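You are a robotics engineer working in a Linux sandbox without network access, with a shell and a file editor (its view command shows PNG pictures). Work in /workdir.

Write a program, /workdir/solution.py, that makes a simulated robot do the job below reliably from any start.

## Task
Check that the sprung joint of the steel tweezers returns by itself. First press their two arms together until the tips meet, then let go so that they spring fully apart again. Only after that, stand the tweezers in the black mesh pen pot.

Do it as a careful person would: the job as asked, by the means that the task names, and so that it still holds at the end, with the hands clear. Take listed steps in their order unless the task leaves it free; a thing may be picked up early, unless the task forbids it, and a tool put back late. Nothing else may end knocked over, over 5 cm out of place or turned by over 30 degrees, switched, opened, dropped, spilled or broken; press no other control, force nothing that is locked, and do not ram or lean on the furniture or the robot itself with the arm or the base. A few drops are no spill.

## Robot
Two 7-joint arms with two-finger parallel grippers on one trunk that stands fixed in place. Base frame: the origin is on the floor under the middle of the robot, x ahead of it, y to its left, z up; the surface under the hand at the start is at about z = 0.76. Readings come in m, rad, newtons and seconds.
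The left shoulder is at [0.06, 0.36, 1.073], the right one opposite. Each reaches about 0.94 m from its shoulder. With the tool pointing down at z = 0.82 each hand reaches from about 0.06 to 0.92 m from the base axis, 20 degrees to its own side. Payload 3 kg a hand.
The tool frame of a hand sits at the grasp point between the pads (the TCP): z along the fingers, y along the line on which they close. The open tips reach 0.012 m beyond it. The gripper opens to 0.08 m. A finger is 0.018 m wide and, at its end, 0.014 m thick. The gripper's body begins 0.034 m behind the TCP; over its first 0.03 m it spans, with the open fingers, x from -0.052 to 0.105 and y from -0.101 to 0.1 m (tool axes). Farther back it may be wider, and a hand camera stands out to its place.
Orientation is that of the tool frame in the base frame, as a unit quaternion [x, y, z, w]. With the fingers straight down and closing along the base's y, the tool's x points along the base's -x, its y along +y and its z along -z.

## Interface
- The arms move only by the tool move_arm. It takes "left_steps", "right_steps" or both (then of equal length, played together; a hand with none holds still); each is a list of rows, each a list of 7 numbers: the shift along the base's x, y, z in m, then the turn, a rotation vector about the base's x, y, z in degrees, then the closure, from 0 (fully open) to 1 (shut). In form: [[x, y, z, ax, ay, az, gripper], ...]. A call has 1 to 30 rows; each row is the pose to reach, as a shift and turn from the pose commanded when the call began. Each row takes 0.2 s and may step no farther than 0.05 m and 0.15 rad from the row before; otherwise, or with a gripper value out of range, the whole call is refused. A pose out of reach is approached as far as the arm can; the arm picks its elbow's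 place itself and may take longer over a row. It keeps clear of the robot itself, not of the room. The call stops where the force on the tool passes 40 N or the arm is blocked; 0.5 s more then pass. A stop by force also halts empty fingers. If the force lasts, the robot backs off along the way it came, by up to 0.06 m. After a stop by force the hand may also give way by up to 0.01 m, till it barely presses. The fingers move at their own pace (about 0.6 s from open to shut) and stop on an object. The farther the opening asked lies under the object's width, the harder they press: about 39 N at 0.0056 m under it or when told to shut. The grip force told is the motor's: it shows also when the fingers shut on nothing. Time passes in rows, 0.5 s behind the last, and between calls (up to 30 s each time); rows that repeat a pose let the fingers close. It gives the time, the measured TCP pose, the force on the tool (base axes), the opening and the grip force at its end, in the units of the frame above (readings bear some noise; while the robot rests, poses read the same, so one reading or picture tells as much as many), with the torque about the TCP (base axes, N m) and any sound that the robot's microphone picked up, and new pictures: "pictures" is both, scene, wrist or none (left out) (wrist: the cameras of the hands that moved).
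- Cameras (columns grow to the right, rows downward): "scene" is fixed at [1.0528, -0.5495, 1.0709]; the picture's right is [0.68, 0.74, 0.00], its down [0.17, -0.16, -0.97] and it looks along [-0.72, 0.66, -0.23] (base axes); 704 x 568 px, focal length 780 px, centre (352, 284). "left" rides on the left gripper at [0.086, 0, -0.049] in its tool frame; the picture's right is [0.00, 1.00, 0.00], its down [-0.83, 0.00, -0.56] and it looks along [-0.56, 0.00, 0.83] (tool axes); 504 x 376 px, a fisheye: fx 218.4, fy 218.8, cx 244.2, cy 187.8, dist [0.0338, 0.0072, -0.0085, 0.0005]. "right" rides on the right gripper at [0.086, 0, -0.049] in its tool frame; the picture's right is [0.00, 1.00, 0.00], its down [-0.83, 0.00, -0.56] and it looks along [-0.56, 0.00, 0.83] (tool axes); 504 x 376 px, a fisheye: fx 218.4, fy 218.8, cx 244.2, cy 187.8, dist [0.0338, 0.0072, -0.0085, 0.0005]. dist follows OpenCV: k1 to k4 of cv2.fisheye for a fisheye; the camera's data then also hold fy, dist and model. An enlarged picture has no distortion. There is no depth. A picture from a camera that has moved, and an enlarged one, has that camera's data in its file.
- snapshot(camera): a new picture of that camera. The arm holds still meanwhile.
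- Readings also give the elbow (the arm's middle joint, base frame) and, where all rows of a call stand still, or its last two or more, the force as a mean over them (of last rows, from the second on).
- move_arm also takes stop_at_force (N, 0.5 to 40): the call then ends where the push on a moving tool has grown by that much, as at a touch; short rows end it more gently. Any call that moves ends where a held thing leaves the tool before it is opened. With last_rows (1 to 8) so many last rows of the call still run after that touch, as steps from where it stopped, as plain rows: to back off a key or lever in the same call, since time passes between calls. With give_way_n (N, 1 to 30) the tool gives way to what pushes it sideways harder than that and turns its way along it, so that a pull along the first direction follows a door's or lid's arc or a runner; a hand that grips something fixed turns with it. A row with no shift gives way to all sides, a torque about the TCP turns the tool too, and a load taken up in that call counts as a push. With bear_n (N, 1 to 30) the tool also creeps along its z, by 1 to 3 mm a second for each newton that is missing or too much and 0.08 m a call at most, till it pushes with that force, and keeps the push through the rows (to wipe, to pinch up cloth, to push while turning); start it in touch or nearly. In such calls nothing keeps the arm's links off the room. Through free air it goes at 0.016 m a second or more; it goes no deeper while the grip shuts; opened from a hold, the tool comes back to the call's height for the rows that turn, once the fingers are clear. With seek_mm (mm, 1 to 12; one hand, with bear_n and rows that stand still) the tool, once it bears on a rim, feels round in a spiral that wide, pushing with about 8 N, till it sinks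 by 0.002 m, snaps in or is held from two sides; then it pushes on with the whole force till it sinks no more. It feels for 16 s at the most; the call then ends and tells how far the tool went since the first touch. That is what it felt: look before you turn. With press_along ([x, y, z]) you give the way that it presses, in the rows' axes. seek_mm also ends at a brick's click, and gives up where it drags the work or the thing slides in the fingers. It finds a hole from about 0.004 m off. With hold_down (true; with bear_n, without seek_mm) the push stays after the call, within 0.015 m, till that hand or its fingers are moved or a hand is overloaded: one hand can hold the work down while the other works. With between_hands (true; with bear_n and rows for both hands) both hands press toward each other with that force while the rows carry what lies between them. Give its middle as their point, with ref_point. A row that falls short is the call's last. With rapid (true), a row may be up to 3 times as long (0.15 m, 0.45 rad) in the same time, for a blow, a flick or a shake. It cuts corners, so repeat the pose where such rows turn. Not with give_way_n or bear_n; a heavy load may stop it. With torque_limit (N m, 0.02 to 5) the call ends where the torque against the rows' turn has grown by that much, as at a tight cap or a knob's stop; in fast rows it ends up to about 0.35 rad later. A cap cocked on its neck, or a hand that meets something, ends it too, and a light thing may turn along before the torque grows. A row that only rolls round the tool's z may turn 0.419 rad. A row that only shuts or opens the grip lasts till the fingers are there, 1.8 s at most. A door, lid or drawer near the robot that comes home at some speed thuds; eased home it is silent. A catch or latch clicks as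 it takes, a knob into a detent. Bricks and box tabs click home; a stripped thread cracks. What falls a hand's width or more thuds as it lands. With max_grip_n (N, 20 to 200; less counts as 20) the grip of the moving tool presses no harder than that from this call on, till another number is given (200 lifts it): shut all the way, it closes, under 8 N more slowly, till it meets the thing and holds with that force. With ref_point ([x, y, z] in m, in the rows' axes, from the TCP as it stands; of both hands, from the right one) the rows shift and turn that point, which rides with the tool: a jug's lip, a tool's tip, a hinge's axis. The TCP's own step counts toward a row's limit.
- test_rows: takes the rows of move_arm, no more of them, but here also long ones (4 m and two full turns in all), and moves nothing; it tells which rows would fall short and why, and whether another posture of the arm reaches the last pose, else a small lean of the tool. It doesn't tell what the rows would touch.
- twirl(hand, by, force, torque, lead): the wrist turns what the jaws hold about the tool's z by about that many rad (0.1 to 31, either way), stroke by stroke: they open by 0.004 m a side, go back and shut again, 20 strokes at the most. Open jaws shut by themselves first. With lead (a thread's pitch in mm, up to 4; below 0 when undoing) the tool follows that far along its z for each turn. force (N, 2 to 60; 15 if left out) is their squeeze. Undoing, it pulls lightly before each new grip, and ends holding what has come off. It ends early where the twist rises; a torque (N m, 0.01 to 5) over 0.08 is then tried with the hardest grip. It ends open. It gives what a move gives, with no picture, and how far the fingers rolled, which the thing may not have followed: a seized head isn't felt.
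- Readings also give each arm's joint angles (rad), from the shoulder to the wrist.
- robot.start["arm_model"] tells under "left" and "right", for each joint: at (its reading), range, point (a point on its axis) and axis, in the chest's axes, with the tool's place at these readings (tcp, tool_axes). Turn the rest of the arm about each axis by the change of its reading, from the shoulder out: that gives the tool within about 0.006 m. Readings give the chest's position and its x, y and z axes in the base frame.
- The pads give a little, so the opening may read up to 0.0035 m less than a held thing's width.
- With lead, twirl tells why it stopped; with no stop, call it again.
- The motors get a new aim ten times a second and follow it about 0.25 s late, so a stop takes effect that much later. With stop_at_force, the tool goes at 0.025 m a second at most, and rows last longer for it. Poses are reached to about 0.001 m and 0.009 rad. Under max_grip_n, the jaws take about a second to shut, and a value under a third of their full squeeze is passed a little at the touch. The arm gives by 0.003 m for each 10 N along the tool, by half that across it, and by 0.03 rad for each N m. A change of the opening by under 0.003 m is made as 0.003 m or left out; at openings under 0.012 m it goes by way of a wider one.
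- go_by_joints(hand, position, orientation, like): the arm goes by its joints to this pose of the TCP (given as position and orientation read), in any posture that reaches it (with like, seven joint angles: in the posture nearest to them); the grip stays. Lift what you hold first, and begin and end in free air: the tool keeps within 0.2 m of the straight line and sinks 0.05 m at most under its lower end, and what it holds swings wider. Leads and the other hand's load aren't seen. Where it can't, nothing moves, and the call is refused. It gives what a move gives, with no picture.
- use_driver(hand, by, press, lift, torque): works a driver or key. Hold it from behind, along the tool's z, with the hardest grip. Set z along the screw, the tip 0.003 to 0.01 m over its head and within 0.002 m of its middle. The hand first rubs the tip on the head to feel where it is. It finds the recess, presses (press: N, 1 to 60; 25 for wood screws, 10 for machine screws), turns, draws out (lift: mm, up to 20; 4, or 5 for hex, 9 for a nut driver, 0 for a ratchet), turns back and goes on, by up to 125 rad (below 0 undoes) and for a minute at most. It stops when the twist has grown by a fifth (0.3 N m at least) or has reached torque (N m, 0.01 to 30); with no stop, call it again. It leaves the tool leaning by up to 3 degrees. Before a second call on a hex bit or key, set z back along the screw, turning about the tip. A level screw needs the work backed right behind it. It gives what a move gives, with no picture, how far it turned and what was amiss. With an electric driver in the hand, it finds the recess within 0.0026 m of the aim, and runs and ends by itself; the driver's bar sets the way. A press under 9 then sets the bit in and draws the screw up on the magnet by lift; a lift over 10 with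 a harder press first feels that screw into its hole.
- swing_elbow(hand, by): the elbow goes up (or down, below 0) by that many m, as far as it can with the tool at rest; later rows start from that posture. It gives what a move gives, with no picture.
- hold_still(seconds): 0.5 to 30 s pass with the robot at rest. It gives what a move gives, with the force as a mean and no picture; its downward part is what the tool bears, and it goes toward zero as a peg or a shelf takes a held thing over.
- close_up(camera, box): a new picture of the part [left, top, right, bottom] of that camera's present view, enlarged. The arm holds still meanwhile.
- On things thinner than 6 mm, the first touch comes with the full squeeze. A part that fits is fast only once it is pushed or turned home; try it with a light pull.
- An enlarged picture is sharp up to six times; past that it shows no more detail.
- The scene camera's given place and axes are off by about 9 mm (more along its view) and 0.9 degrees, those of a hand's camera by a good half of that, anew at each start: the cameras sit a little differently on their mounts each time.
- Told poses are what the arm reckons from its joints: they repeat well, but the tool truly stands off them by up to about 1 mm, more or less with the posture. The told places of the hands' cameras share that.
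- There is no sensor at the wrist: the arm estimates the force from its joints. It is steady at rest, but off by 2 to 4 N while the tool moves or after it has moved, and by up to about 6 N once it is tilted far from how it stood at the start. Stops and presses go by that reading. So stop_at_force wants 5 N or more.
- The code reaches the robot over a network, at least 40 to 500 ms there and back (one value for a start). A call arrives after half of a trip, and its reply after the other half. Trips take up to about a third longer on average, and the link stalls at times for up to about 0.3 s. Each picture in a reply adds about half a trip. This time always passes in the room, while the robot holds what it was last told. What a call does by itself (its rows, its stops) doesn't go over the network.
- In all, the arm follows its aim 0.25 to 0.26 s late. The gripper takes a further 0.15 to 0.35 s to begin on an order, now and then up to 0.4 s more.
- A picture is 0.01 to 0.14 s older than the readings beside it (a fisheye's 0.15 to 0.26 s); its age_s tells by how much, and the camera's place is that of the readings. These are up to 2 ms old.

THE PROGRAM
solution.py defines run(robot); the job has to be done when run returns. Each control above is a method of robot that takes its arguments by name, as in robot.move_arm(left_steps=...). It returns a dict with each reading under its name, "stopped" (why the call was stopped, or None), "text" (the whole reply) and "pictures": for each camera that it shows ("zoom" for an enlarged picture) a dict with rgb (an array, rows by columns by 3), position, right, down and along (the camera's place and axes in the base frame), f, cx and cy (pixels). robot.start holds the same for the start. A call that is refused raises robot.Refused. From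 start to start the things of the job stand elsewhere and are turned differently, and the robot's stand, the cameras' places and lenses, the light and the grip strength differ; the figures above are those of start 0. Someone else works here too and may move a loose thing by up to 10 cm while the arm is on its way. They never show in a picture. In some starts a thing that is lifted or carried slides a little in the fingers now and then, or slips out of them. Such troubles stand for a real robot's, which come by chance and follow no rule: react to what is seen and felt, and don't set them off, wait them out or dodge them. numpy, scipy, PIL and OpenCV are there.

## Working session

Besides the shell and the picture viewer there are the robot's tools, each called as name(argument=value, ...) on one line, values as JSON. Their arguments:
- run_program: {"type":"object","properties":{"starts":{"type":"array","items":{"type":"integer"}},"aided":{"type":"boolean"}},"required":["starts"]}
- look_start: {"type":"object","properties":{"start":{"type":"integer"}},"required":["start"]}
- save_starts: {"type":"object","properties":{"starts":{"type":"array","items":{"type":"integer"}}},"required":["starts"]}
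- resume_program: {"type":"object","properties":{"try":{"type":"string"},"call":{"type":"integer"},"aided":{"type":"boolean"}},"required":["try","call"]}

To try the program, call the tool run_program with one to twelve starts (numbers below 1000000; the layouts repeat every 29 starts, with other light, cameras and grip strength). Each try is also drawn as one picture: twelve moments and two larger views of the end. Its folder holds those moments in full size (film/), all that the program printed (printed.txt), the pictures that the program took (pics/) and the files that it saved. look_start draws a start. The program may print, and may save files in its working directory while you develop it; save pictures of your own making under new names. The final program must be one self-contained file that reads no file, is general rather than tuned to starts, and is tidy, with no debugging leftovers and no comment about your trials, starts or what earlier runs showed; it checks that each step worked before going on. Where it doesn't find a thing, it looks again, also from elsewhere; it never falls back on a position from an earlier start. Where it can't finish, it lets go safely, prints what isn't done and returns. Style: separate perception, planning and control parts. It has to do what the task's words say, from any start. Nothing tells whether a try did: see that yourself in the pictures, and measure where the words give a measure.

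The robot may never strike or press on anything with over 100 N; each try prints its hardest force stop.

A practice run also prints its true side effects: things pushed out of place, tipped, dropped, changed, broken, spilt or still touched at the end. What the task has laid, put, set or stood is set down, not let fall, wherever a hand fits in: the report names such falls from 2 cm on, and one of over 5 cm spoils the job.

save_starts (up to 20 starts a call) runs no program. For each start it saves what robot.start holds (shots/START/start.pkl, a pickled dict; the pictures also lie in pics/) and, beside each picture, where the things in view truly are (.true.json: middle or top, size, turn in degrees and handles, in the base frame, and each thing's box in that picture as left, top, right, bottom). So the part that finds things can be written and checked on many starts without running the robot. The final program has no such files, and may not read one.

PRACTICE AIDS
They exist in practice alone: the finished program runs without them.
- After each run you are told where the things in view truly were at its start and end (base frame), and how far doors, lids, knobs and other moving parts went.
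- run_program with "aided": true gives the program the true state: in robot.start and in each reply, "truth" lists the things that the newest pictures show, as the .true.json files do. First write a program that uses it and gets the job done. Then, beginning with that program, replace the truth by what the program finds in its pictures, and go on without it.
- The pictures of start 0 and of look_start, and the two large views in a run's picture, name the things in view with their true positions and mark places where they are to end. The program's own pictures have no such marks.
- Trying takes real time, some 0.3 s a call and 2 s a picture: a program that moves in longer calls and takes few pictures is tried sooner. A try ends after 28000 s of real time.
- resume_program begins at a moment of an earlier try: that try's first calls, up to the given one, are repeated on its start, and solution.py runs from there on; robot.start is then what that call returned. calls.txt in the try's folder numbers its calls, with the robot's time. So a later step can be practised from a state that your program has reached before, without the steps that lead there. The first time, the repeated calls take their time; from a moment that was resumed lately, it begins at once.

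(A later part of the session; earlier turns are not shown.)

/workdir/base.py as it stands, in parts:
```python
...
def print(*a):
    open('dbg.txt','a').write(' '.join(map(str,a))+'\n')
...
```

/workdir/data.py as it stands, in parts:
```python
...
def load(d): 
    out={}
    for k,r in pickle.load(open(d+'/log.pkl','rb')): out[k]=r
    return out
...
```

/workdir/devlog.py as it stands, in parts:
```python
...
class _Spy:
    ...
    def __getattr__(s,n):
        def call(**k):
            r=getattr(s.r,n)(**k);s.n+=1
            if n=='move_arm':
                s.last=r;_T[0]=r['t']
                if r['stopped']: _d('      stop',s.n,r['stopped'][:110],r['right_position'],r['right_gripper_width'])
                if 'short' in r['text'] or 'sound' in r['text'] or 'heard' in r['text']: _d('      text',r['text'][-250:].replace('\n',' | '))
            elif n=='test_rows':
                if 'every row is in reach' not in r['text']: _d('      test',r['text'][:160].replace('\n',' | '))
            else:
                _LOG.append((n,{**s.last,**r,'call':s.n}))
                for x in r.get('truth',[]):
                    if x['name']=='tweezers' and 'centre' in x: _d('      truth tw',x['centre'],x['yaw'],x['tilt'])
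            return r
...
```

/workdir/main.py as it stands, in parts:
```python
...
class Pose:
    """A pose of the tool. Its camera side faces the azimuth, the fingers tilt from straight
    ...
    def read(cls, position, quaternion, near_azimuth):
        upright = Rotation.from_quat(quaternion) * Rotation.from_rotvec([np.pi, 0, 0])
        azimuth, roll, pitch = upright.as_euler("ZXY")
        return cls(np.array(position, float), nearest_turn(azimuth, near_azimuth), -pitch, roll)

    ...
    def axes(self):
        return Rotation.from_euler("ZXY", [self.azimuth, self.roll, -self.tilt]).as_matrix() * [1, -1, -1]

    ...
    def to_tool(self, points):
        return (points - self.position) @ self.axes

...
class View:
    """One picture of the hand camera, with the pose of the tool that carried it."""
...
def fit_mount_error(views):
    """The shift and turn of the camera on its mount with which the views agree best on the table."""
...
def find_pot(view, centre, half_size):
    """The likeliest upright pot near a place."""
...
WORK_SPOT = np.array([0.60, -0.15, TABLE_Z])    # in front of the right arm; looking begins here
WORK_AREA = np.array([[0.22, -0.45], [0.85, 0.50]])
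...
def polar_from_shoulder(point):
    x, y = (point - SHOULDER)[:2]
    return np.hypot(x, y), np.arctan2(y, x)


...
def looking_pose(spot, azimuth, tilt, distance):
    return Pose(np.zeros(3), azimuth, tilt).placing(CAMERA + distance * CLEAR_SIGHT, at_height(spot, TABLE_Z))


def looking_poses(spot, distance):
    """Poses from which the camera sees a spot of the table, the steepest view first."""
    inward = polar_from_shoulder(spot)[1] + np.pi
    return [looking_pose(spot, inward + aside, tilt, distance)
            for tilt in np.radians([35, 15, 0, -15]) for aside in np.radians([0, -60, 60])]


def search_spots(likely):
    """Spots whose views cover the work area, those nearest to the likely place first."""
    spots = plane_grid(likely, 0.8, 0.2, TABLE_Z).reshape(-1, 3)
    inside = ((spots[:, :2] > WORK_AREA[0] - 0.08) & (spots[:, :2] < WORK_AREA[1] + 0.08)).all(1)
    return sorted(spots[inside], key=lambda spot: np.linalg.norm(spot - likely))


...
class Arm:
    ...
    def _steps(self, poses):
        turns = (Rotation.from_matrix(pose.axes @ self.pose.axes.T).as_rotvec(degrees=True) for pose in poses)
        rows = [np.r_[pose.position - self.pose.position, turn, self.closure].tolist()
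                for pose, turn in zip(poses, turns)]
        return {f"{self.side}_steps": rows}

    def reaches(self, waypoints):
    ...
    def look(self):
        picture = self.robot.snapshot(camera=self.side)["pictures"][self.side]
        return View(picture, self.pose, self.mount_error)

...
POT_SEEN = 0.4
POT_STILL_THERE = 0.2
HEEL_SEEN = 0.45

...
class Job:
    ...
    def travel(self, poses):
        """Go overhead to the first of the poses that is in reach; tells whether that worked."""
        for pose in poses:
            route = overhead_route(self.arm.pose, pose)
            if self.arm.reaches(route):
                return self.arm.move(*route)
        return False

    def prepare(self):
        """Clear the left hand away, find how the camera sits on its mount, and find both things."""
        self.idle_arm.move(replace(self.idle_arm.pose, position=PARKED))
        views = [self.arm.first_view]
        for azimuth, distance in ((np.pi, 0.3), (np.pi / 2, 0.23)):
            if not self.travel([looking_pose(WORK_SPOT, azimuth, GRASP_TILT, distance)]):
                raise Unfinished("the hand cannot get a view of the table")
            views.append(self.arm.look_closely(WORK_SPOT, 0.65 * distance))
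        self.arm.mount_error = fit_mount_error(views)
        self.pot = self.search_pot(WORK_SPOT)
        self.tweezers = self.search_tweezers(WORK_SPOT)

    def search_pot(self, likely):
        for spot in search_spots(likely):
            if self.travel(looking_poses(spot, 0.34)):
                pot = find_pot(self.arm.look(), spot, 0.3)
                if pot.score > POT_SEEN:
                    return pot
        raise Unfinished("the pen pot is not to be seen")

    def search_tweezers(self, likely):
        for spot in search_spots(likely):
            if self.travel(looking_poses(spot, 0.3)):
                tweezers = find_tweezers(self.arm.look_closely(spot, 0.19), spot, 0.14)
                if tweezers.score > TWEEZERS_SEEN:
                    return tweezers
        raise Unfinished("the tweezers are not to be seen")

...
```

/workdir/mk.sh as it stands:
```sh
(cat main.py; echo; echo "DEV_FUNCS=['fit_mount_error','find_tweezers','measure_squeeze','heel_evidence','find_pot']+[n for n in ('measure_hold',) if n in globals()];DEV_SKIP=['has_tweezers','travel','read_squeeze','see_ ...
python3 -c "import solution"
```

run_program(starts=[20,21,22], aided=true)

```text
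start 20: the program ran to its end; ended at 64 s after 52 calls; force stops 0; side effects: none; picture: runs/008_start20/film.png
truly, at the start (base frame, m): tweezers arm middle [0.641, -0.066, 0.767], turned to -0.0 degrees (shut 0.0, open 4.0); tweezers middle [0.634, -0.056, 0.767], turned 0.0 degrees; pen pot top [0.364, 0.007, 0.764], turned -143.0 degrees; plywood disc middle [0.6, -0.25, 0.763], turned -50.0 degrees; plastic grass tuft middle [0.727, 0.083, 0.769], turned -102.0 degrees; plywood disc middle [0.73, -0.25, 0.763], turned -90.0 degrees; hard rubber glue board middle [0.64, -0.06, 0.761], turned -88.0 degrees; glue gun trigger middle [0.856, 0.129, 0.776], turned to -0.0 degrees (shut 0.0, open 20.0); pen pot middle [0.364, 0.007, 0.809], turned -143.0 degrees; glue gun middle [0.846, 0.12, 0.776], turned -90.0 degrees; glue gun cord middle [0.879, 0.128, 0.774]; bulb tester switch middle [0.844, -0.24, 0.785], turned to -11.0 degrees (shut -11.0, open 11.0); glue stick in the gun middle [0.874, 0.055, 0.774], slid to -0.0 (shut 0.0, open 0.045)
truly, at the end (base frame, m): tweezers arm middle [0.643, -0.065, 0.767], turned to -0.0 degrees (shut 0.0, open 4.0); tweezers middle [0.635, -0.056, 0.767], turned 1.0 degrees; pen pot top [0.364, 0.007, 0.764], turned -143.0 degrees; hard rubber glue board middle [0.64, -0.06, 0.761], turned -88.0 degrees; plywood disc middle [0.6, -0.25, 0.763], turned -50.0 degrees; plywood disc middle [0.73, -0.25, 0.763], turned -90.0 degrees; plastic grass tuft middle [0.727, 0.083, 0.769], turned -102.0 degrees; bulb tester switch middle [0.844, -0.24, 0.785], turned to -11.0 degrees (shut -11.0, open 11.0); glue gun switch middle [0.815, 0.108, 0.788], slid to -0.0 (shut 0.0, open 0.006); pen pot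 middle [0.364, 0.007, 0.809], turned -143.0 degrees; glue stick in the gun middle [0.874, 0.055, 0.774], slid to -0.0 (shut 0.0, open 0.045); glue gun middle [0.846, 0.12, 0.776], turned -90.0 degrees; glue gun trigger middle [0.856, 0.129, 0.776], turned to -0.0 degrees (shut 0.0, open 20.0); glue gun cord middle [0.879, 0.128, 0.774]; bulb tester cord middle [0.998, -0.262, 0.808]; glue gun plug middle [1.07, -0.03, 0.814], turned -90.0 degrees
truly, parts that move: tweezers arm turns from 0 (shut) to 4 (open) degrees: -0 at the start, -0 to 4.1 on the way, -0 at the end; glue gun trigger turns from 0 (shut) to 20 (open) degrees: -0 at the start, -0 to -0 on the way, -0 at the end; bulb tester switch turns from -11 (shut) to 11 (open) degrees: -11 at the start, -11 to -11 on the way, -11 at the end; glue stick in the gun slides from 0 (shut) to 45 (open) mm: -0 at the start, -0 to -0 on the way, -0 at the end; socket box switch turns from -11 (shut) to 11 (open) degrees: 11 at the start, 11 to 11 on the way, 11 at the end; glue gun switch slides from 0 (shut) to 6 (open) mm: -0 at the start, -0 to -0 on the way, -0 at the end
Not done: stand the tweezers in the pot (the pot is out of reach).

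start 21: the program ran to its end; ended at 90 s after 67 calls; force stops 0; side effects: none; picture: runs/008_start21/film.png
truly, at the start (base frame, m): tweezers arm middle [0.591, -0.066, 0.767], turned to -0.0 degrees (shut 0.0, open 4.0); tweezers middle [0.584, -0.056, 0.767], turned 0.0 degrees; pen pot top [0.415, 0.066, 0.764], turned 128.0 degrees; plywood disc middle [0.55, -0.25, 0.763], turned -50.0 degrees; plastic grass tuft middle [0.677, 0.083, 0.769], turned -102.0 degrees; plywood disc middle [0.68, -0.25, 0.763], turned -90.0 degrees; pen pot middle [0.415, 0.066, 0.809], turned 128.0 degrees; hard rubber glue board middle [0.59, -0.06, 0.761], turned -88.0 degrees; glue gun switch middle [0.765, 0.108, 0.788], slid to -0.0 (shut 0.0, open 0.006); glue gun trigger middle [0.806, 0.129, 0.776], turned to -0.0 degrees (shut 0.0, open 20.0); glue gun middle [0.796, 0.12, 0.776], turned -90.0 degrees; glue gun cord middle [0.829, 0.128, 0.774]; bulb tester switch middle [0.794, -0.24, 0.785], turned to -11.0 degrees (shut -11.0, open 11.0); glue stick in the gun middle [0.824, 0.055, 0.774], slid to -0.0 (shut 0.0, open 0.045)
truly, at the end (base frame, m): tweezers arm middle [0.592, -0.067, 0.767], turned to -0.0 degrees (shut 0.0, open 4.0); tweezers middle [0.585, -0.057, 0.767], turned 0.0 degrees; pen pot top [0.415, 0.066, 0.764], turned 128.0 degrees; hard rubber glue board middle [0.59, -0.06, 0.761], turned -88.0 degrees; plywood disc middle [0.55, -0.25, 0.763], turned -50.0 degrees; plywood disc middle [0.68, -0.25, 0.763], turned -90.0 degrees; plastic grass tuft middle [0.677, 0.083, 0.769], turned -102.0 degrees; pen pot middle [0.415, 0.066, 0.809], turned 128.0 degrees; bulb tester switch middle [0.794, -0.24, 0.785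], turned to -11.0 degrees (shut -11.0, open 11.0); glue gun switch middle [0.765, 0.108, 0.788], slid to -0.0 (shut 0.0, open 0.006); glue stick in the gun middle [0.824, 0.055, 0.774], slid to -0.0 (shut 0.0, open 0.045); glue gun middle [0.796, 0.12, 0.776], turned -90.0 degrees; glue gun trigger middle [0.806, 0.129, 0.776], turned to -0.0 degrees (shut 0.0, open 20.0); glue gun cord middle [0.829, 0.128, 0.774]; bulb tester cord middle [0.948, -0.262, 0.808]; glue gun plug middle [1.02, -0.03, 0.814], turned -90.0 degrees
truly, parts that move: tweezers arm turns from 0 (shut) to 4 (open) degrees: -0 at the start, -0 to 4.1 on the way, -0 at the end; glue gun switch slides from 0 (shut) to 6 (open) mm: -0 at the start, -0 to -0 on the way, -0 at the end; glue gun trigger turns from 0 (shut) to 20 (open) degrees: -0 at the start, -0 to -0 on the way, -0 at the end; bulb tester switch turns from -11 (shut) to 11 (open) degrees: -11 at the start, -11 to -11 on the way, -11 at the end; glue stick in the gun slides from 0 (shut) to 45 (open) mm: -0 at the start, -0 to -0 on the way, -0 at the end; socket box switch turns from -11 (shut) to 11 (open) degrees: 11 at the start, 11 to 11 on the way, 11 at the end
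Not done: stand the tweezers in the pot (the pot is out of reach).

start 22: the program ran to its end; ended at 119 s after 125 calls; force stops 0; side effects: none; picture: runs/008_start22/film.png
truly, at the start (base frame, m): tweezers arm middle [0.591, -0.066, 0.767], turned to -0.0 degrees (shut 0.0, open 4.0); tweezers middle [0.584, -0.056, 0.767], turned 0.0 degrees; pen pot top [0.226, 0.138, 0.764], turned 103.0 degrees; plywood disc middle [0.55, -0.25, 0.763], turned -50.0 degrees; plastic grass tuft middle [0.677, 0.083, 0.769], turned -102.0 degrees; plywood disc middle [0.68, -0.25, 0.763], turned -90.0 degrees; hard rubber glue board middle [0.59, -0.06, 0.761], turned -88.0 degrees; glue gun trigger middle [0.806, 0.129, 0.776], turned to -0.0 degrees (shut 0.0, open 20.0); glue gun middle [0.796, 0.12, 0.776], turned -90.0 degrees; glue gun cord middle [0.829, 0.128, 0.774]; glue stick in the gun middle [0.824, 0.055, 0.774], slid to -0.0 (shut 0.0, open 0.045); pen pot middle [0.226, 0.138, 0.809], turned 103.0 degrees; bulb tester switch middle [0.794, -0.24, 0.785], turned to -11.0 degrees (shut -11.0, open 11.0)
truly, at the end (base frame, m): tweezers arm middle [0.591, -0.067, 0.767], turned to -0.0 degrees (shut 0.0, open 4.0); tweezers middle [0.584, -0.058, 0.767], turned -2.0 degrees; pen pot top [0.226, 0.138, 0.764], turned 103.0 degrees; hard rubber glue board middle [0.59, -0.06, 0.761], turned -88.0 degrees; plywood disc middle [0.55, -0.25, 0.763], turned -50.0 degrees; plywood disc middle [0.68, -0.25, 0.763], turned -90.0 degrees; plastic grass tuft middle [0.677, 0.083, 0.769], turned -102.0 degrees; bulb tester switch middle [0.794, -0.24, 0.785], turned to -11.0 degrees (shut -11.0, open 11.0); glue gun switch middle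 [0.765, 0.108, 0.788], slid to -0.0 (shut 0.0, open 0.006); glue stick in the gun middle [0.824, 0.055, 0.774], slid to -0.0 (shut 0.0, open 0.045); glue gun middle [0.796, 0.12, 0.776], turned -90.0 degrees; glue gun trigger middle [0.806, 0.129, 0.776], turned to -0.0 degrees (shut 0.0, open 20.0); glue gun cord middle [0.829, 0.128, 0.774]; bulb tester cord middle [0.948, -0.262, 0.808]; pen pot middle [0.226, 0.138, 0.809], turned 103.0 degrees; wide craft stick middle [0.614, 0.613, 0.761], turned -23.0 degrees
truly, parts that move: tweezers arm turns from 0 (shut) to 4 (open) degrees: -0 at the start, -0 to 4.1 on the way, -0 at the end; glue gun trigger turns from 0 (shut) to 20 (open) degrees: -0 at the start, -0 to -0 on the way, -0 at the end; glue stick in the gun slides from 0 (shut) to 45 (open) mm: -0 at the start, -0 to -0 on the way, -0 at the end; bulb tester switch turns from -11 (shut) to 11 (open) degrees: -11 at the start, -11 to -11 on the way, -11 at the end; socket box switch turns from -11 (shut) to 11 (open) degrees: 11 at the start, 11 to 11 on the way, 11 at the end; glue gun switch slides from 0 (shut) to 6 (open) mm: -0 at the start, -0 to -0 on the way, -0 at the end
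Not done: stand the tweezers in the pot (the pot is out of reach).
```

```bash
cd /workdir && cut -c1-220 runs/008_start21/dbg.txt; grep test runs/008_start20/dbg.txt runs/008_start22/dbg.txt | cut -c1-250 | tail -20
```

```text
   0.0 prepare
   7.2       truth tw [0.584, -0.056, 0.767] 0.0 0
  12.2       truth tw [0.584, -0.056, 0.767] 0.0 0
  12.2     fit_mount_error [-10.    1.4   4.7   0.3  -4.8   0.8] 0.2s pic 2
  12.2 search_pot [ 600. -150.  760.]
  12.2       test right hand would fall short: row 5, 6 (row 5: the arm is stretched; short by 0.026 m and 0.244 rad; no clear posture reaches the last pose from here; it does wi
  16.5       truth tw [0.584, -0.056, 0.767] 0.0 0
  16.5     find_pot POT([417.2  65.1] sc0.33) 0.3s pic 3
  16.5       test right hand would fall short: row 2, 3, 4 (row 2: the arm is stretched; short by 0.066 m and 0.262 rad; no clear posture reaches the last pose from here)
  16.5       test right hand would fall short: row 2, 3 (row 2: the arm is stretched; short by 0.119 m and 0.07 rad; no clear posture reaches the last pose from here)
  16.5       test right hand would fall short: row 2, 3, 4, 5, 6 (row 2: the arm is stretched; short by 0.009 m and 0.07 rad; no clear posture reaches the last pose from here)
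  16.5       test right hand would fall short: row 2, 3, 4 (row 2: the arm is stretched; short by 0.008 m and 0.052 rad; no clear posture reaches the last pose from here; it does
  16.5       test right hand would fall short: row 2, 3 (row 2: the arm is stretched; short by 0.026 m and 0.07 rad; no clear posture reaches the last pose from here; it does wit
  16.5       test right hand would fall short: row 3, 4, 5, 6 (row 3: the arm is stretched; short by 0.023 m and 0.314 rad; no clear posture reaches the last pose from here; it d
  22.8       truth tw [0.584, -0.056, 0.767] 0.0 0
  22.8     find_pot POT([772.8 110.5] sc0.27) 0.3s pic 4
  22.8       test right hand would fall short: row 2, 3, 4 (row 2: the arm is stretched; short by 0.015 m and 0.035 rad; no clear posture reaches the last pose from here)
  22.8       test right hand would fall short: row 3, 4 (row 3: the arm is stretched; short by 0.067 m and 0.332 rad; no clear posture reaches the last pose from here; it does wi
  22.8       test right hand would fall short: row 4, 5 (row 4: the arm is stretched; short by 0.079 m and 0.349 rad; no clear posture reaches the last pose from here; it does wi
  27.6       truth tw [0.584, -0.056, 0.767] 0.0 0
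  27.6     find_pot POT([415.7  65.7] sc0.77) 0.3s pic 5
  27.6 search_pot -> POT([415.7  65.7] sc0.77)
  27.6 search_tweezers [ 600. -150.  760.]
  27.6       test right hand would fall short: row 2, 3 (row 2: the arm is stretched; short by 0.03 m and 0.07 rad; no clear posture reaches the last pose from here; it does with
  32.8       truth tw [0.584, -0.056, 0.767] 0.0 0
  32.8     find_tweezers TW([ 580.  -116.9] az82.6 lie1 sc0.96 sq0.00) 1.2s pic 6
  32.8 search_tweezers -> TW([ 580.  -116.9] az82.6 lie1 sc0.96 sq0.00)
  32.8 test_spring
  32.8 straddle 0.060
  32.8 come_over 0.060
  40.2       truth tw [0.584, -0.056, 0.767] 0.0 0
  40.2     find_tweezers TW([ 580.4 -116.7] az82.6 lie1 sc0.95 sq0.00) 1.2s pic 7
  45.6       truth tw [0.584, -0.056, 0.767] 0.0 0
  45.6     find_tweezers TW([ 580.5 -118.8] az82.4 lie1 sc0.89 sq0.00) 0.3s pic 8
  45.6 come_over -> P([588.4 -59.4 800. ] [82.4 35.   0. ])
  45.6 touch_down P([588.4 -59.4 800. ] [82.4 35.   0. ])
  51.6       stop 39 stopped in row 10 (right hand): the force on the tool changed by as much as was asked; the commanded pose now  [0.5888, -0.0593, 0.7783] 0.0316
  52.8       truth tw [0.584, -0.056, 0.767] 0.0 0
  52.8     measure_squeeze TW([ 581.1 -115.1] az82.9 lie1 sc0.86 sq-0.08) 0.2s pic 9
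  52.8 straddle -> TW([ 581.1 -115.1] az82.9 lie1 sc0.86 sq-0.08)
  56.3       truth tw [0.587, -0.057, 0.767] -2.0 0
  56.3     measure_squeeze TW([ 580.9 -118.1] az82.5 lie1 sc0.70 sq0.88) 0.2s pic 10
  59.0       truth tw [0.585, -0.056, 0.767] 0.0 0
  59.0     measure_squeeze TW([ 581.8 -115.5] az82.9 lie1 sc0.87 sq-0.01) 0.2s pic 11
  59.0 stand_in_pot
  59.0 pick_up
  59.0 straddle 0.030
  59.0 come_over 0.030
  64.2       truth tw [0.585, -0.056, 0.767] 0.0 0
  64.2     find_tweezers TW([ 581.6 -116.4] az82.7 lie1 sc0.99 sq0.00) 0.3s pic 12
  64.2 come_over -> P([585.4 -86.6 800. ] [82.7 35.   0. ])
  64.2 touch_down P([585.4 -86.6 800. ] [82.7 35.   0. ])
  70.0       stop 50 stopped in row 9 (right hand): the force on the tool changed by as much as was asked; the commanded pose now l [0.5861, -0.0867, 0.7784] 0.0324
  71.2       truth tw [0.585, -0.056, 0.767] 0.0 0
  71.2     measure_squeeze TW([ 581.5 -116.7] az82.8 lie1 sc0.99 sq-0.04) 0.2s pic 13
  71.2 straddle -> TW([ 581.5 -116.7] az82.8 lie1 sc0.99 sq-0.04)
  73.9       truth tw [0.587, -0.057, 0.767] -1.0 2
  73.9     measure_squeeze TW([ 583.4 -117.9] az84.1 lie1 sc0.79 sq0.90) 0.3s pic 14
  76.8 aim_at_pot
  76.8       test right hand would fall short: row 7, 8, 9, 10 (row 7: joint 7 at its end (1 is at the shoulder); short by 0.014 m and 2.217 rad; another posture of the arm reach
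  76.8       test right hand would fall short: row 6, 7, 8, 9 (row 6: joint 7 at its end (1 is at the shoulder); short by 0.019 m and 2.531 rad; another posture of the arm reache
  76.8       test right hand would fall short: row 6, 7, 8, 9, 10 (row 6: joint 7 at its end (1 is at the shoulder); short by 0.014 m and 2.356 rad; another posture of the arm re
  76.8       test right hand would fall short: row 6, 7, 8 (row 6: joint 7 at its end (1 is at the shoulder); short by 0.02 m and 2.461 rad; another posture of the arm reaches th
  76.8       test right hand would fall short: row 6, 7, 8, 9, 10, 11 (row 6: joint 7 at its end (1 is at the shoulder); short by 0.013 m and 2.391 rad; another posture of the ar
  76.8 let_go_safely
  80.7 touch_down P([585.1 -87.4 800. ] [82.8 35.1 -0.2])
  85.2       stop 64 stopped in row 7 (right hand): the force on the tool changed by as much as was asked; the commanded pose now l [0.5852, -0.0874, 0.7794] 0.0073
runs/008_start22/dbg.txt:  47.2       test right hand would fall short: row 5, 6 (row 5: the arm is stretched; short by 0.1 m and 0.314 rad; no clear posture reaches the last pose from here)
runs/008_start22/dbg.txt:  56.2       test right hand would fall short: row 3, 4, 5 (row 3: the arm is stretched; short by 0.169 m and 0.07 rad; no clear posture reaches the last pose from here)
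runs/008_start22/dbg.txt:  56.2       test right hand would fall short: row 3, 4, 5 (row 3: the arm is stretched; short by 0.127 m and 0.244 rad; no clear posture reaches the last pose from here)
runs/008_start22/dbg.txt:  56.2       test right hand would fall short: row 3, 4, 5 (row 3: the arm is stretched; short by 0.121 m and 0.14 rad; no clear posture reaches the last pose from here)
runs/008_start22/dbg.txt:  56.2       test right hand would fall short: row 3, 4, 5 (row 3: the arm is stretched; short by 0.067 m and 0.052 rad; no clear posture reaches the last pose from here)
runs/008_start22/dbg.txt:  56.2       test right hand would fall short: row 3, 4, 5 (row 3: the arm is stretched; short by 0.046 m and 0.087 rad; no clear posture reaches the last pose from here)
runs/008_start22/dbg.txt:  56.2       test right hand would fall short: row 3, 4, 5 (row 3: the arm is stretched; short by 0.04 m and 0.052 rad; no clear posture reaches the last pose from here)
runs/008_start22/dbg.txt:  56.2       test right hand would fall short: row 3, 4 (row 3: the arm is stretched; short by 0.151 m and 0.175 rad; no clear posture reaches the last pose from here)
runs/008_start22/dbg.txt:  56.2       test right hand would fall short: row 4, 5 (row 4: the arm is stretched; short by 0.174 m and 0.419 rad; no clear posture reaches the last pose from here)
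runs/008_start22/dbg.txt:  56.2       test right hand would fall short: row 4, 5 (row 4: the arm is stretched; short by 0.171 m and 0.279 rad; no clear posture reaches the last pose from here)
runs/008_start22/dbg.txt:  61.5       test right hand would fall short: row 2, 3, 4 (row 2: the arm is stretched; short by 0.105 m and 0.332 rad; no clear posture reaches the last pose from here)
runs/008_start22/dbg.txt:  61.5       test right hand would fall short: row 2, 3, 4 (row 2: the arm is stretched; short by 0.063 m and 0.332 rad; no clear posture reaches the last pose from here; it does
runs/008_start22/dbg.txt:  61.5       test right hand would fall short: row 3, 4, 5 (row 3: the arm is stretched; short by 0.12 m and 0.506 rad; no clear posture reaches the last pose from here; it does 
runs/008_start22/dbg.txt:  65.2       test right hand would fall short: row 3, 4 (row 3: the arm is stretched; short by 0.027 m and 0.052 rad; no clear posture reaches the last pose from here; it does wi
runs/008_start22/dbg.txt:  70.0 test_spring
runs/008_start22/dbg.txt: 107.7       test right hand would fall short: row 6, 7, 8, 9, 10 (row 6: joint 7 at its end (1 is at the shoulder); short by 0.025 m and 2.478 rad; another posture of the arm re
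runs/008_start22/dbg.txt: 107.7       test right hand would fall short: row 6, 7, 8, 9, 10 (row 6: joint 7 at its end (1 is at the shoulder); short by 0.027 m and 2.688 rad; another posture of the arm re
runs/008_start22/dbg.txt: 107.7       test right hand would fall short: row 6, 7, 8, 9, 10, 11 (row 6: joint 7 at its end (1 is at the shoulder); short by 0.024 m and 2.478 rad; another posture of the ar
runs/008_start22/dbg.txt: 107.7       test right hand would fall short: row 6, 7, 8, 9 (row 6: joint 7 at its end (1 is at the shoulder); short by 0.033 m and 2.688 rad; another posture of the arm reache
runs/008_start22/dbg.txt: 107.7       test right hand would fall short: row 6, 7, 8, 9, 10, 11, 12 (row 6: joint 7 at its end (1 is at the shoulder); short by 0.02 m and 2.513 rad; another posture of the
```

```bash
cd /workdir && python3 - <<'EOF'
s=open('main.py').read()
def rep(a,b):
    global s
    assert s.count(a)==1,(s.count(a),a)
    s=s.replace(a,b)
rep('''        turns = (Rotation.from_matrix(pose.axes @ self.pose.axes.T).as_rotvec(degrees=True) for pose in poses)
        rows = [np.r_[pose.position - self.pose.position, turn, self.closure].tolist()
                for pose, turn in zip(poses, turns)]
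        return {f"{self.side}_steps": rows}
''','''        """Poses as rows; the rotation vectors run on past half a turn without a jump."""
        rows, last = [], np.zeros(3)
        for pose in poses:
            turn = Rotation.from_matrix(pose.axes @ self.pose.axes.T).as_rotvec(degrees=True)
            other_way = turn * (1 - 360 / max(np.linalg.norm(turn), 1e-6))
            last = min(turn, other_way, key=lambda way: np.linalg.norm(way - last))
            rows.append(np.r_[pose.position - self.pose.position, last, self.closure].tolist())
        return {f"{self.side}_steps": rows}
''')
rep('''def looking_poses(spot, distance):
    """Poses from which the camera sees a spot of the table, the steepest view first."""
    inward = polar_from_shoulder(spot)[1] + np.pi
    return [looking_pose(spot, inward + aside, tilt, distance)
            for tilt in np.radians([35, 15, 0, -15]) for aside in np.radians([0, -60, 60])]
''','''def looking_poses(spot, distance, present):
    """Poses from which the camera sees a spot of the table: steep views and short turns first."""
    azimuths = polar_from_shoulder(spot)[1] + np.pi + np.radians([-110, -55, 0, 55, 110])
    return [looking_pose(spot, azimuth, tilt, distance) for tilt in np.radians([35, 10, -15])
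            for azimuth in sorted(azimuths, key=lambda azimuth: abs(azimuth - present.azimuth))]
''')
rep('''        for spot in search_spots(likely):
            if self.travel(looking_poses(spot, 0.34)):
                pot = find_pot(self.arm.look(), spot, 0.3)
                if pot.score > POT_SEEN:
                    return pot
''','''        """Look about widely, and from right above at whatever may be the pot."""
        for spot in search_spots(likely):
            if not self.face(spot, 0.34):
                continue
            hint = find_pot(self.arm.look(), spot, 0.4)
            if hint.score > POT_HINTED and self.face(hint.centre, 0.32):
                pot = find_pot(self.arm.look(), hint.centre, 0.12)
                if pot.score > POT_SEEN:
                    return pot
''')
rep('''            if self.travel(looking_poses(spot, 0.3)):
                tweezers''','''            if self.face(spot, 0.3):
                tweezers''')
rep('''    def prepare(self):''','''    def face(self, spot, distance):
        return self.travel(looking_poses(spot, distance, self.arm.pose))

    def prepare(self):''')
rep('''POT_STILL_THERE = 0.2
''','''POT_HINTED = 0.25
POT_STILL_THERE = 0.2
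''')
rep('''        self.pot = self.search_pot(WORK_SPOT)
        self.tweezers = self.search_tweezers(WORK_SPOT)
''','''        self.tweezers = self.search_tweezers(WORK_SPOT)
        self.pot = self.search_pot(WORK_SPOT)
''')
open('main.py','w').write(s)
EOF
sed -i "s/'travel',/'travel','face',/" mk.sh; sed -i "s/r\['text'\]\[:160\]/r['text'][28:110]/" devlog.py; sh mk.sh
```

```text
(no output)
```

run_program(starts=[22,23,27], aided=true)

```text
start 22: the program ran to its end; ended at 85 s after 58 calls; force stops 0; side effects: none; picture: runs/009_start22/film.png
truly, at the start (base frame, m): tweezers arm middle [0.591, -0.066, 0.767], turned to -0.0 degrees (shut 0.0, open 4.0); tweezers middle [0.584, -0.056, 0.767], turned 0.0 degrees; pen pot top [0.226, 0.138, 0.764], turned 103.0 degrees; plywood disc middle [0.55, -0.25, 0.763], turned -50.0 degrees; plastic grass tuft middle [0.677, 0.083, 0.769], turned -102.0 degrees; plywood disc middle [0.68, -0.25, 0.763], turned -90.0 degrees; hard rubber glue board middle [0.59, -0.06, 0.761], turned -88.0 degrees; glue gun trigger middle [0.806, 0.129, 0.776], turned to -0.0 degrees (shut 0.0, open 20.0); glue gun middle [0.796, 0.12, 0.776], turned -90.0 degrees; glue gun cord middle [0.829, 0.128, 0.774]; glue stick in the gun middle [0.824, 0.055, 0.774], slid to -0.0 (shut 0.0, open 0.045); pen pot middle [0.226, 0.138, 0.809], turned 103.0 degrees; bulb tester switch middle [0.794, -0.24, 0.785], turned to -11.0 degrees (shut -11.0, open 11.0)
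truly, at the end (base frame, m): tweezers arm middle [0.203, 0.143, 0.832], turned to -0.0 degrees (shut 0.0, open 4.0); tweezers middle [0.21, 0.149, 0.824], turned -120.0 degrees; pen pot top [0.226, 0.138, 0.764], turned 103.0 degrees; pen pot middle [0.226, 0.138, 0.809], turned 103.0 degrees; wide craft stick middle [0.614, 0.613, 0.761], turned -23.0 degrees
truly, parts that move: tweezers arm turns from 0 (shut) to 4 (open) degrees: -0 at the start, -0 to 4.1 on the way, -0 at the end; glue gun trigger turns from 0 (shut) to 20 (open) degrees: -0 at the start, -0 to -0 on the way, -0 at the end; glue stick in the gun slides from 0 (shut) to 45 (open) mm: -0 at the start, -0 to -0 on the way, -0 at the end; bulb tester switch turns from -11 (shut) to 11 (open) degrees: -11 at the start, -11 to -11 on the way, -11 at the end; socket box switch turns from -11 (shut) to 11 (open) degrees: 11 at the start, 11 to 11 on the way, 11 at the end; glue gun switch slides from 0 (shut) to 6 (open) mm: -0 at the start, -0 to -0 on the way, -0 at the end
Done: the tips met and sprang apart, and the tweezers stand in the pot.

start 23: the program ran to its end; ended at 81 s after 58 calls; force stops 0; side effects: none; picture: runs/009_start23/film.png
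truly, at the start (base frame, m): tweezers arm middle [0.591, -0.116, 0.767], turned to -0.0 degrees (shut 0.0, open 4.0); tweezers middle [0.584, -0.106, 0.767], turned 0.0 degrees; pen pot top [0.379, 0.075, 0.764], turned -32.0 degrees; plywood disc middle [0.55, -0.3, 0.763], turned -50.0 degrees; pen pot middle [0.379, 0.075, 0.809], turned -32.0 degrees; plywood disc middle [0.68, -0.3, 0.763], turned -90.0 degrees; plastic grass tuft middle [0.677, 0.033, 0.769], turned -102.0 degrees; hard rubber glue board middle [0.59, -0.11, 0.761], turned -88.0 degrees; bulb tester switch middle [0.795, -0.29, 0.785], turned to -11.0 degrees (shut -11.0, open 11.0); glue gun trigger middle [0.806, 0.079, 0.776], turned to -0.0 degrees (shut 0.0, open 20.0); glue gun middle [0.796, 0.07, 0.776], turned -90.0 degrees; glue gun cord middle [0.829, 0.079, 0.774]; glue stick in the gun middle [0.824, 0.005, 0.774], slid to -0.0 (shut 0.0, open 0.045)
truly, at the end (base frame, m): tweezers arm middle [0.367, 0.085, 0.823], turned to -0.0 degrees (shut 0.0, open 4.0); tweezers middle [0.378, 0.082, 0.82], turned 170.0 degrees; pen pot top [0.379, 0.076, 0.764], turned -33.0 degrees; pen pot middle [0.379, 0.076, 0.809], turned -33.0 degrees; plastic grass tuft middle [0.677, 0.033, 0.769], turned -102.0 degrees; hard rubber glue board middle [0.59, -0.11, 0.761], turned -88.0 degrees
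truly, parts that move: tweezers arm turns from 0 (shut) to 4 (open) degrees: -0 at the start, -0 to 4.1 on the way, -0 at the end; bulb tester switch turns from -11 (shut) to 11 (open) degrees: -11 at the start, -11 to -11 on the way, -11 at the end; glue gun trigger turns from 0 (shut) to 20 (open) degrees: -0 at the start, -0 to -0 on the way, -0 at the end; glue stick in the gun slides from 0 (shut) to 45 (open) mm: -0 at the start, -0 to -0 on the way, -0 at the end; socket box switch turns from -11 (shut) to 11 (open) degrees: 11 at the start, 11 to 11 on the way, 11 at the end; glue gun switch slides from 0 (shut) to 6 (open) mm: -0 at the start, -0 to -0 on the way, -0 at the end
Done: the tips met and sprang apart, and the tweezers stand in the pot.

start 27: the program ran to its end; ended at 118 s after 72 calls; force stops 0; side effects: none; picture: runs/009_start27/film.png
truly, at the start (base frame, m): tweezers arm middle [0.591, -0.166, 0.767], turned to -0.0 degrees (shut 0.0, open 4.0); tweezers middle [0.584, -0.156, 0.767], turned 0.0 degrees; pen pot top [0.502, 0.275, 0.764], turned 126.0 degrees; pen pot middle [0.502, 0.275, 0.809], turned 126.0 degrees; plastic grass tuft middle [0.677, -0.017, 0.769], turned -102.0 degrees; glue gun switch middle [0.765, 0.008, 0.788], slid to -0.0 (shut 0.0, open 0.006); glue gun trigger middle [0.806, 0.029, 0.776], turned to -0.0 degrees (shut 0.0, open 20.0); plywood disc middle [0.55, -0.35, 0.763], turned -50.0 degrees; glue gun middle [0.796, 0.02, 0.776], turned -90.0 degrees; glue gun cord middle [0.829, 0.028, 0.774]; hard rubber glue board middle [0.59, -0.16, 0.761], turned -88.0 degrees; glue stick in the gun middle [0.824, -0.045, 0.774], slid to -0.0 (shut 0.0, open 0.045); plywood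 disc middle [0.68, -0.35, 0.763], turned -90.0 degrees
truly, at the end (base frame, m): tweezers arm middle [0.498, 0.298, 0.833], turned to -0.0 degrees (shut 0.0, open 4.0); tweezers middle [0.506, 0.3, 0.824], turned -144.0 degrees; pen pot top [0.504, 0.277, 0.764], turned 124.0 degrees; pen pot middle [0.504, 0.277, 0.809], turned 124.0 degrees; wood chip middle [0.672, 0.176, 0.761], turned -90.0 degrees; wide craft stick middle [0.614, 0.513, 0.761], turned -23.0 degrees; plastic grass tuft middle [0.677, -0.017, 0.769], turned -102.0 degrees; glue gun switch middle [0.765, 0.008, 0.788], slid to -0.0 (shut 0.0, open 0.006); glue gun trigger middle [0.806, 0.029, 0.776], turned to -0.0 degrees (shut 0.0, open 20.0)
truly, parts that move: tweezers arm turns from 0 (shut) to 4 (open) degrees: -0 at the start, -0 to 4.1 on the way, -0 at the end; glue gun switch slides from 0 (shut) to 6 (open) mm: -0 at the start, -0 to -0 on the way, -0 at the end; glue gun trigger turns from 0 (shut) to 20 (open) degrees: -0 at the start, -0 to -0 on the way, -0 at the end; glue stick in the gun slides from 0 (shut) to 45 (open) mm: -0 at the start, -0 to -0 on the way, -0 at the end; bulb tester switch turns from -11 (shut) to 11 (open) degrees: -11 at the start, -11 to -11 on the way, -11 at the end; socket box switch turns from -11 (shut) to 11 (open) degrees: 11 at the start, 11 to 11 on the way, 11 at the end
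Done: the tips met and sprang apart, and the tweezers stand in the pot.
```

```bash
cd /workdir && for s in 22 23 27; do echo == $s; grep -v "truth\|  test" runs/009_start$s/dbg.txt | cut -c1-150 | awk '/search_pot/||/find_pot/||/aim_at/{print;next} /lower_into/{p=1} p' ; done; grep -c "  test" runs/009_*/dbg.txt
```

```text
== 22
  13.2 search_pot [ 600. -150.  760.]
  16.0     find_pot POT([216.3 153.2] sc0.30) 0.4s pic 4
  20.3     find_pot POT([226.4 136.9] sc0.48) 0.1s pic 5
  20.3 search_pot -> POT([226.4 136.9] sc0.48)
  56.8 aim_at_pot
  66.3     find_pot POT([229.9 137.1] sc0.44) 0.1s pic 14
  66.3     find_pot POT([229.9 137.1] sc0.44) 0.1s pic 14
  66.3 aim_at_pot -> Placing
  66.3 lower_into_pot Placing
  75.5     find_pot POT([220.  138.8] sc0.39) 0.1s pic 15
  75.5 lower_into_pot -> True
  75.5 release_and_withdraw
  80.5 stands_in_pot
  85.2     find_pot POT([226.5 138. ] sc0.61) 0.1s pic 17
  85.2     find_pot POT([228.7 138.6] sc0.57) 0.1s pic 17
  85.2     heel_evidence 1.329 0.0s pic 17
  85.2 stands_in_pot -> True
== 23
  12.7 search_pot [ 600. -150.  760.]
  15.7     find_pot POT([381.7  72.6] sc0.58) 0.4s pic 4
  19.0     find_pot POT([378.6  75.8] sc0.77) 0.1s pic 5
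  19.0 search_pot -> POT([378.6  75.8] sc0.77)
  53.2 aim_at_pot
  62.1     find_pot POT([378.6  76.4] sc0.69) 0.1s pic 14
  62.1     find_pot POT([378.6  76.4] sc0.69) 0.1s pic 14
  62.1 aim_at_pot -> Placing
  62.1 lower_into_pot Placing
  70.9     find_pot POT([371.6  81. ] sc0.43) 0.1s pic 15
  70.9 lower_into_pot -> True
  70.9 release_and_withdraw
  76.0 stands_in_pot
  80.5     find_pot POT([377.8  76.6] sc0.70) 0.1s pic 17
  80.5     find_pot POT([379.7  76.3] sc0.76) 0.1s pic 17
  80.5     heel_evidence 1.306 0.0s pic 17
  80.5 stands_in_pot -> True
== 27
  16.1 search_pot [ 600. -150.  760.]
  19.8     find_pot POT([774.6  15.6] sc0.28) 0.4s pic 4
  24.1     find_pot POT([805.7  16.5] sc0.30) 0.1s pic 5
  27.8     find_pot POT([794.9  -2.8] sc0.33) 0.4s pic 6
  31.4     find_pot POT([872.5  40. ] sc0.27) 0.1s pic 7
  35.0     find_pot POT([500.8 275.4] sc0.47) 0.3s pic 8
  39.1     find_pot POT([501.6 274.9] sc0.77) 0.1s pic 9
  39.1 search_pot -> POT([501.6 274.9] sc0.77)
  85.0 aim_at_pot
  93.5     find_pot POT([502.7 275. ] sc0.69) 0.1s pic 18
  93.5     find_pot POT([502.7 275. ] sc0.69) 0.1s pic 18
  93.5 aim_at_pot -> Placing
  93.5 lower_into_pot Placing
 104.0     find_pot POT([499.9 282.1] sc0.42) 0.1s pic 19
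 104.0 lower_into_pot -> True
 104.0 release_and_withdraw
 110.3 stands_in_pot
 117.0     find_pot POT([505.6 278.3] sc0.77) 0.1s pic 21
 117.0     find_pot POT([503.6 278.4] sc0.80) 0.1s pic 21
 117.0     heel_evidence 0.950 0.0s pic 21
 117.0 stands_in_pot -> True
runs/009_start22/dbg.txt:0
runs/009_start23/dbg.txt:0
runs/009_start27/dbg.txt:2
```

View /workdir/runs/009_start27/film.png

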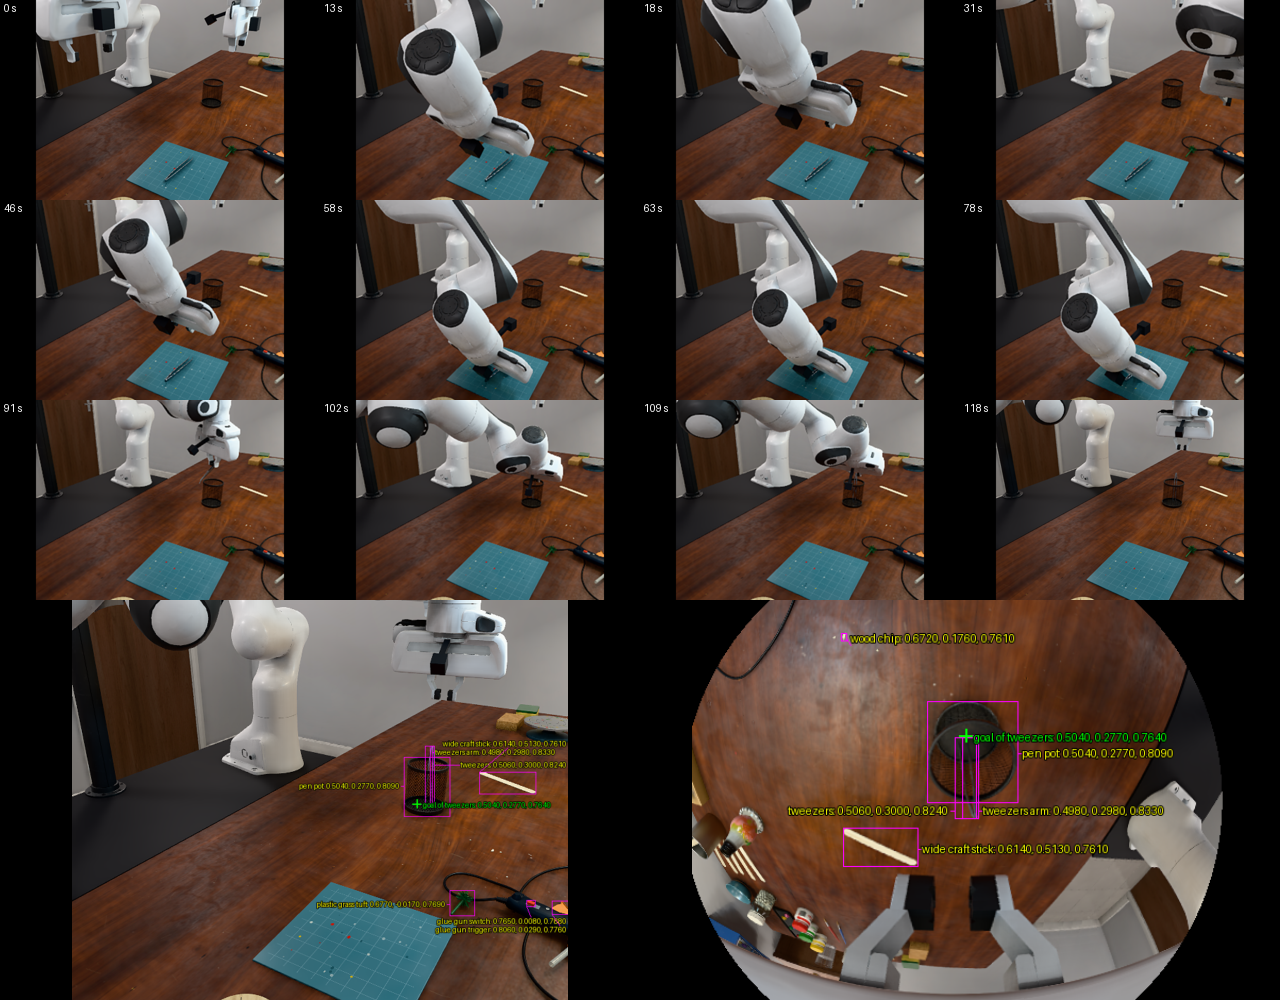

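```bash
cd /workdir && cat > lg.py <<'EOF'
import pickle,sys,numpy as np
from main import *
def L(d): return [r for k,r in pickle.load(open(d+'/log.pkl','rb'))]
def tr(r,n):
    t=[x for x in r.get('truth',[]) if x['name']==n and 'centre' in x]
    return t[0] if t else None
def pose(r): return Pose.read(r['right_position'],r['right_orientation'],np.pi)
def vw(r,e=np.zeros(6)):
    p=r['pictures'];return View(p.get('zoom') or p['right'],pose(r),e)
def cal(l): return fit_mount_error([vw(r) for r in l[:3]])
if __name__=='__main__':
    for d in sys.argv[2:]:
        l=L(d);print(d)
        for i,r in list(enumerate(l))[-int(sys.argv[1]):]:
            p=pose(r);t=tr(r,'tweezers');a=tr(r,'tweezers arm');q=tr(r,'pen pot')
            print(i,r['t'],p.position,np.degrees(p.angles).round(1),r['right_gripper_width'],r['right_wrist_force'],q and q['centre'],t and (t['centre'],t['tilt']),a and (p.to_tool(np.array(a['pivot']))*1e3).round())
EOF
python3 lg.py 4 runs/009_*; tail -22 runs/009_start27/calls.txt | cut -c1-200
```

```text
runs/009_start22
14 66.3 [0.173  0.1534 0.9641] [346.4 -14.6  -2.7] 0.0075 [-4.3, 0.0, -0.3] [0.226, 0.138, 0.809] ([0.185, 0.152, 0.931], 50) [-29.   2.  -6.]
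15 75.5 [0.2199 0.1437 0.8612] [346.7 -43.1  -3.2] 0.0075 [-0.2, 2.2, 0.2] [0.226, 0.138, 0.809] ([0.215, 0.146, 0.827], 78) [-29.   2.  -6.]
16 83.6 [0.1713 0.1309 1.0065] [3.465e+02 1.500e+01 3.000e-01] 0.0134 [-1.5, -2.1, 0.9] [0.226, 0.138, 0.809] ([0.21, 0.149, 0.824], 71) [-21. -25. 125.]
17 85.2 [0.1806 0.1692 1.006 ] [ 3.464e+02  1.470e+01 -1.000e-01] 0.0134 [-1.7, 0.6, -1.7] [0.226, 0.138, 0.809] ([0.21, 0.149, 0.824], 71) [-20.  14. 125.]
runs/009_start23
14 62.1 [0.3363 0.1079 0.9613] [326.1 -15.3  -3.1] 0.0074 [-0.1, -1.2, -0.3] [0.379, 0.075, 0.809] ([0.346, 0.102, 0.929], 50) [-30.   2.  -6.]
15 70.9 [0.3722 0.0849 0.8593] [325.9 -42.9  -3.3] 0.0074 [2.0, -1.6, -0.2] [0.379, 0.075, 0.809] ([0.368, 0.088, 0.826], 78) [-30.   2.  -6.]
16 79.0 [0.3218 0.0916 1.0071] [326.2  14.8   0.4] 0.0144 [-1.5, -0.3, -0.5] [0.379, 0.076, 0.809] ([0.378, 0.082, 0.82], 86) [-19. -13. 139.]
17 80.5 [0.3431 0.1245 1.0057] [326.   15.2  -0.5] 0.0144 [-0.2, 0.4, -1.8] [0.379, 0.076, 0.809] ([0.378, 0.082, 0.82], 86) [-19.  24. 138.]
runs/009_start27
18 93.5 [0.4949 0.3288 0.9606] [280.8 -15.2  -3.3] 0.0073 [-0.8, -0.2, -0.1] [0.502, 0.275, 0.809] ([0.497, 0.319, 0.931], 50) [-32.   1.  -8.]
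19 104.0 [0.5053 0.2867 0.8576] [280.5 -43.1  -2.9] 0.0075 [-0.5, -1.0, 0.2] [0.502, 0.275, 0.809] ([0.505, 0.293, 0.826], 78) [-32.   1.  -7.]
20 114.0 [0.4854 0.2633 1.0024] [280.2  -0.    0. ] 0.0143 [1.0, 0.7, 1.0] [0.504, 0.277, 0.809] ([0.506, 0.3, 0.824], 73) [-48. -18. 120.]
21 117.0 [0.5237 0.2701 1.0016] [ 2.802e+02 -2.000e-01  0.000e+00] 0.0143 [-1.3, -0.8, -0.4] [0.504, 0.277, 0.809] ([0.506, 0.3, 0.824], 73) [-48.  20. 120.]
51 81.9 s move_arm
52 82.3 s close_up
53 85.0 s move_arm
54 85.5 s test_rows
55 91.2 s move_arm
56 93.5 s move_arm
57 93.8 s snapshot
58 96.3 s move_arm
59 101.6 s move_arm
60 104.0 s move_arm
61 104.3 s snapshot
62 106.5 s move_arm
63 108.6 s move_arm
64 110.3 s move_arm
65 110.7 s test_rows
66 111.1 s test_rows
67 114.0 s move_arm
68 114.3 s close_up
69 114.9 s test_rows
70 115.3 s test_rows
71 117.0 s move_arm
72 117.4 s close_up
```

```bash
cd /workdir && cat > t8.py <<'EOF'
from main import *; import pickle,json,time
class SV(View):
    sample_clear=View.sample
out=[]
for i in range(29):
    s=pickle.load(open(f'shots/{i}/start.pkl','rb'))
    t=json.load(open(f'shots/{i}/pics/000_scene.true.json'))['things']
    p=np.array([x for x in t if x['name']=='pen pot' and 'centre' in x][0]['centre'])
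    v=SV(s['pictures']['scene'],Pose(np.zeros(3),0),np.zeros(6));f=find_pot(v,WORK_AREA.mean(0),0.48)
    out.append('%d: %.2f %.0f'%(i,f.score,np.linalg.norm((f.centre-p)[:2])*1e3))
print(' | '.join(out))
EOF
python3 t8.py
```

```text
0: 0.59 10 | 1: 0.46 6 | 2: 0.60 10 | 3: 0.50 16 | 4: 0.40 10 | 5: 0.65 10 | 6: 0.46 15 | 7: 0.42 65 | 8: 0.58 87 | 9: 0.54 37 | 10: 0.73 5 | 11: 0.44 27 | 12: 0.38 36 | 13: 0.56 31 | 14: 0.49 14 | 15: 0.44 35 | 16: 0.40 25 | 17: 0.51 16 | 18: 0.54 5 | 19: 0.56 20 | 20: 0.43 8 | 21: 0.52 14 | 22: 0.43 9 | 23: 0.51 68 | 24: 0.47 19 | 25: 0.40 17 | 26: 0.46 16 | 27: 0.67 18 | 28: 0.76 18
```

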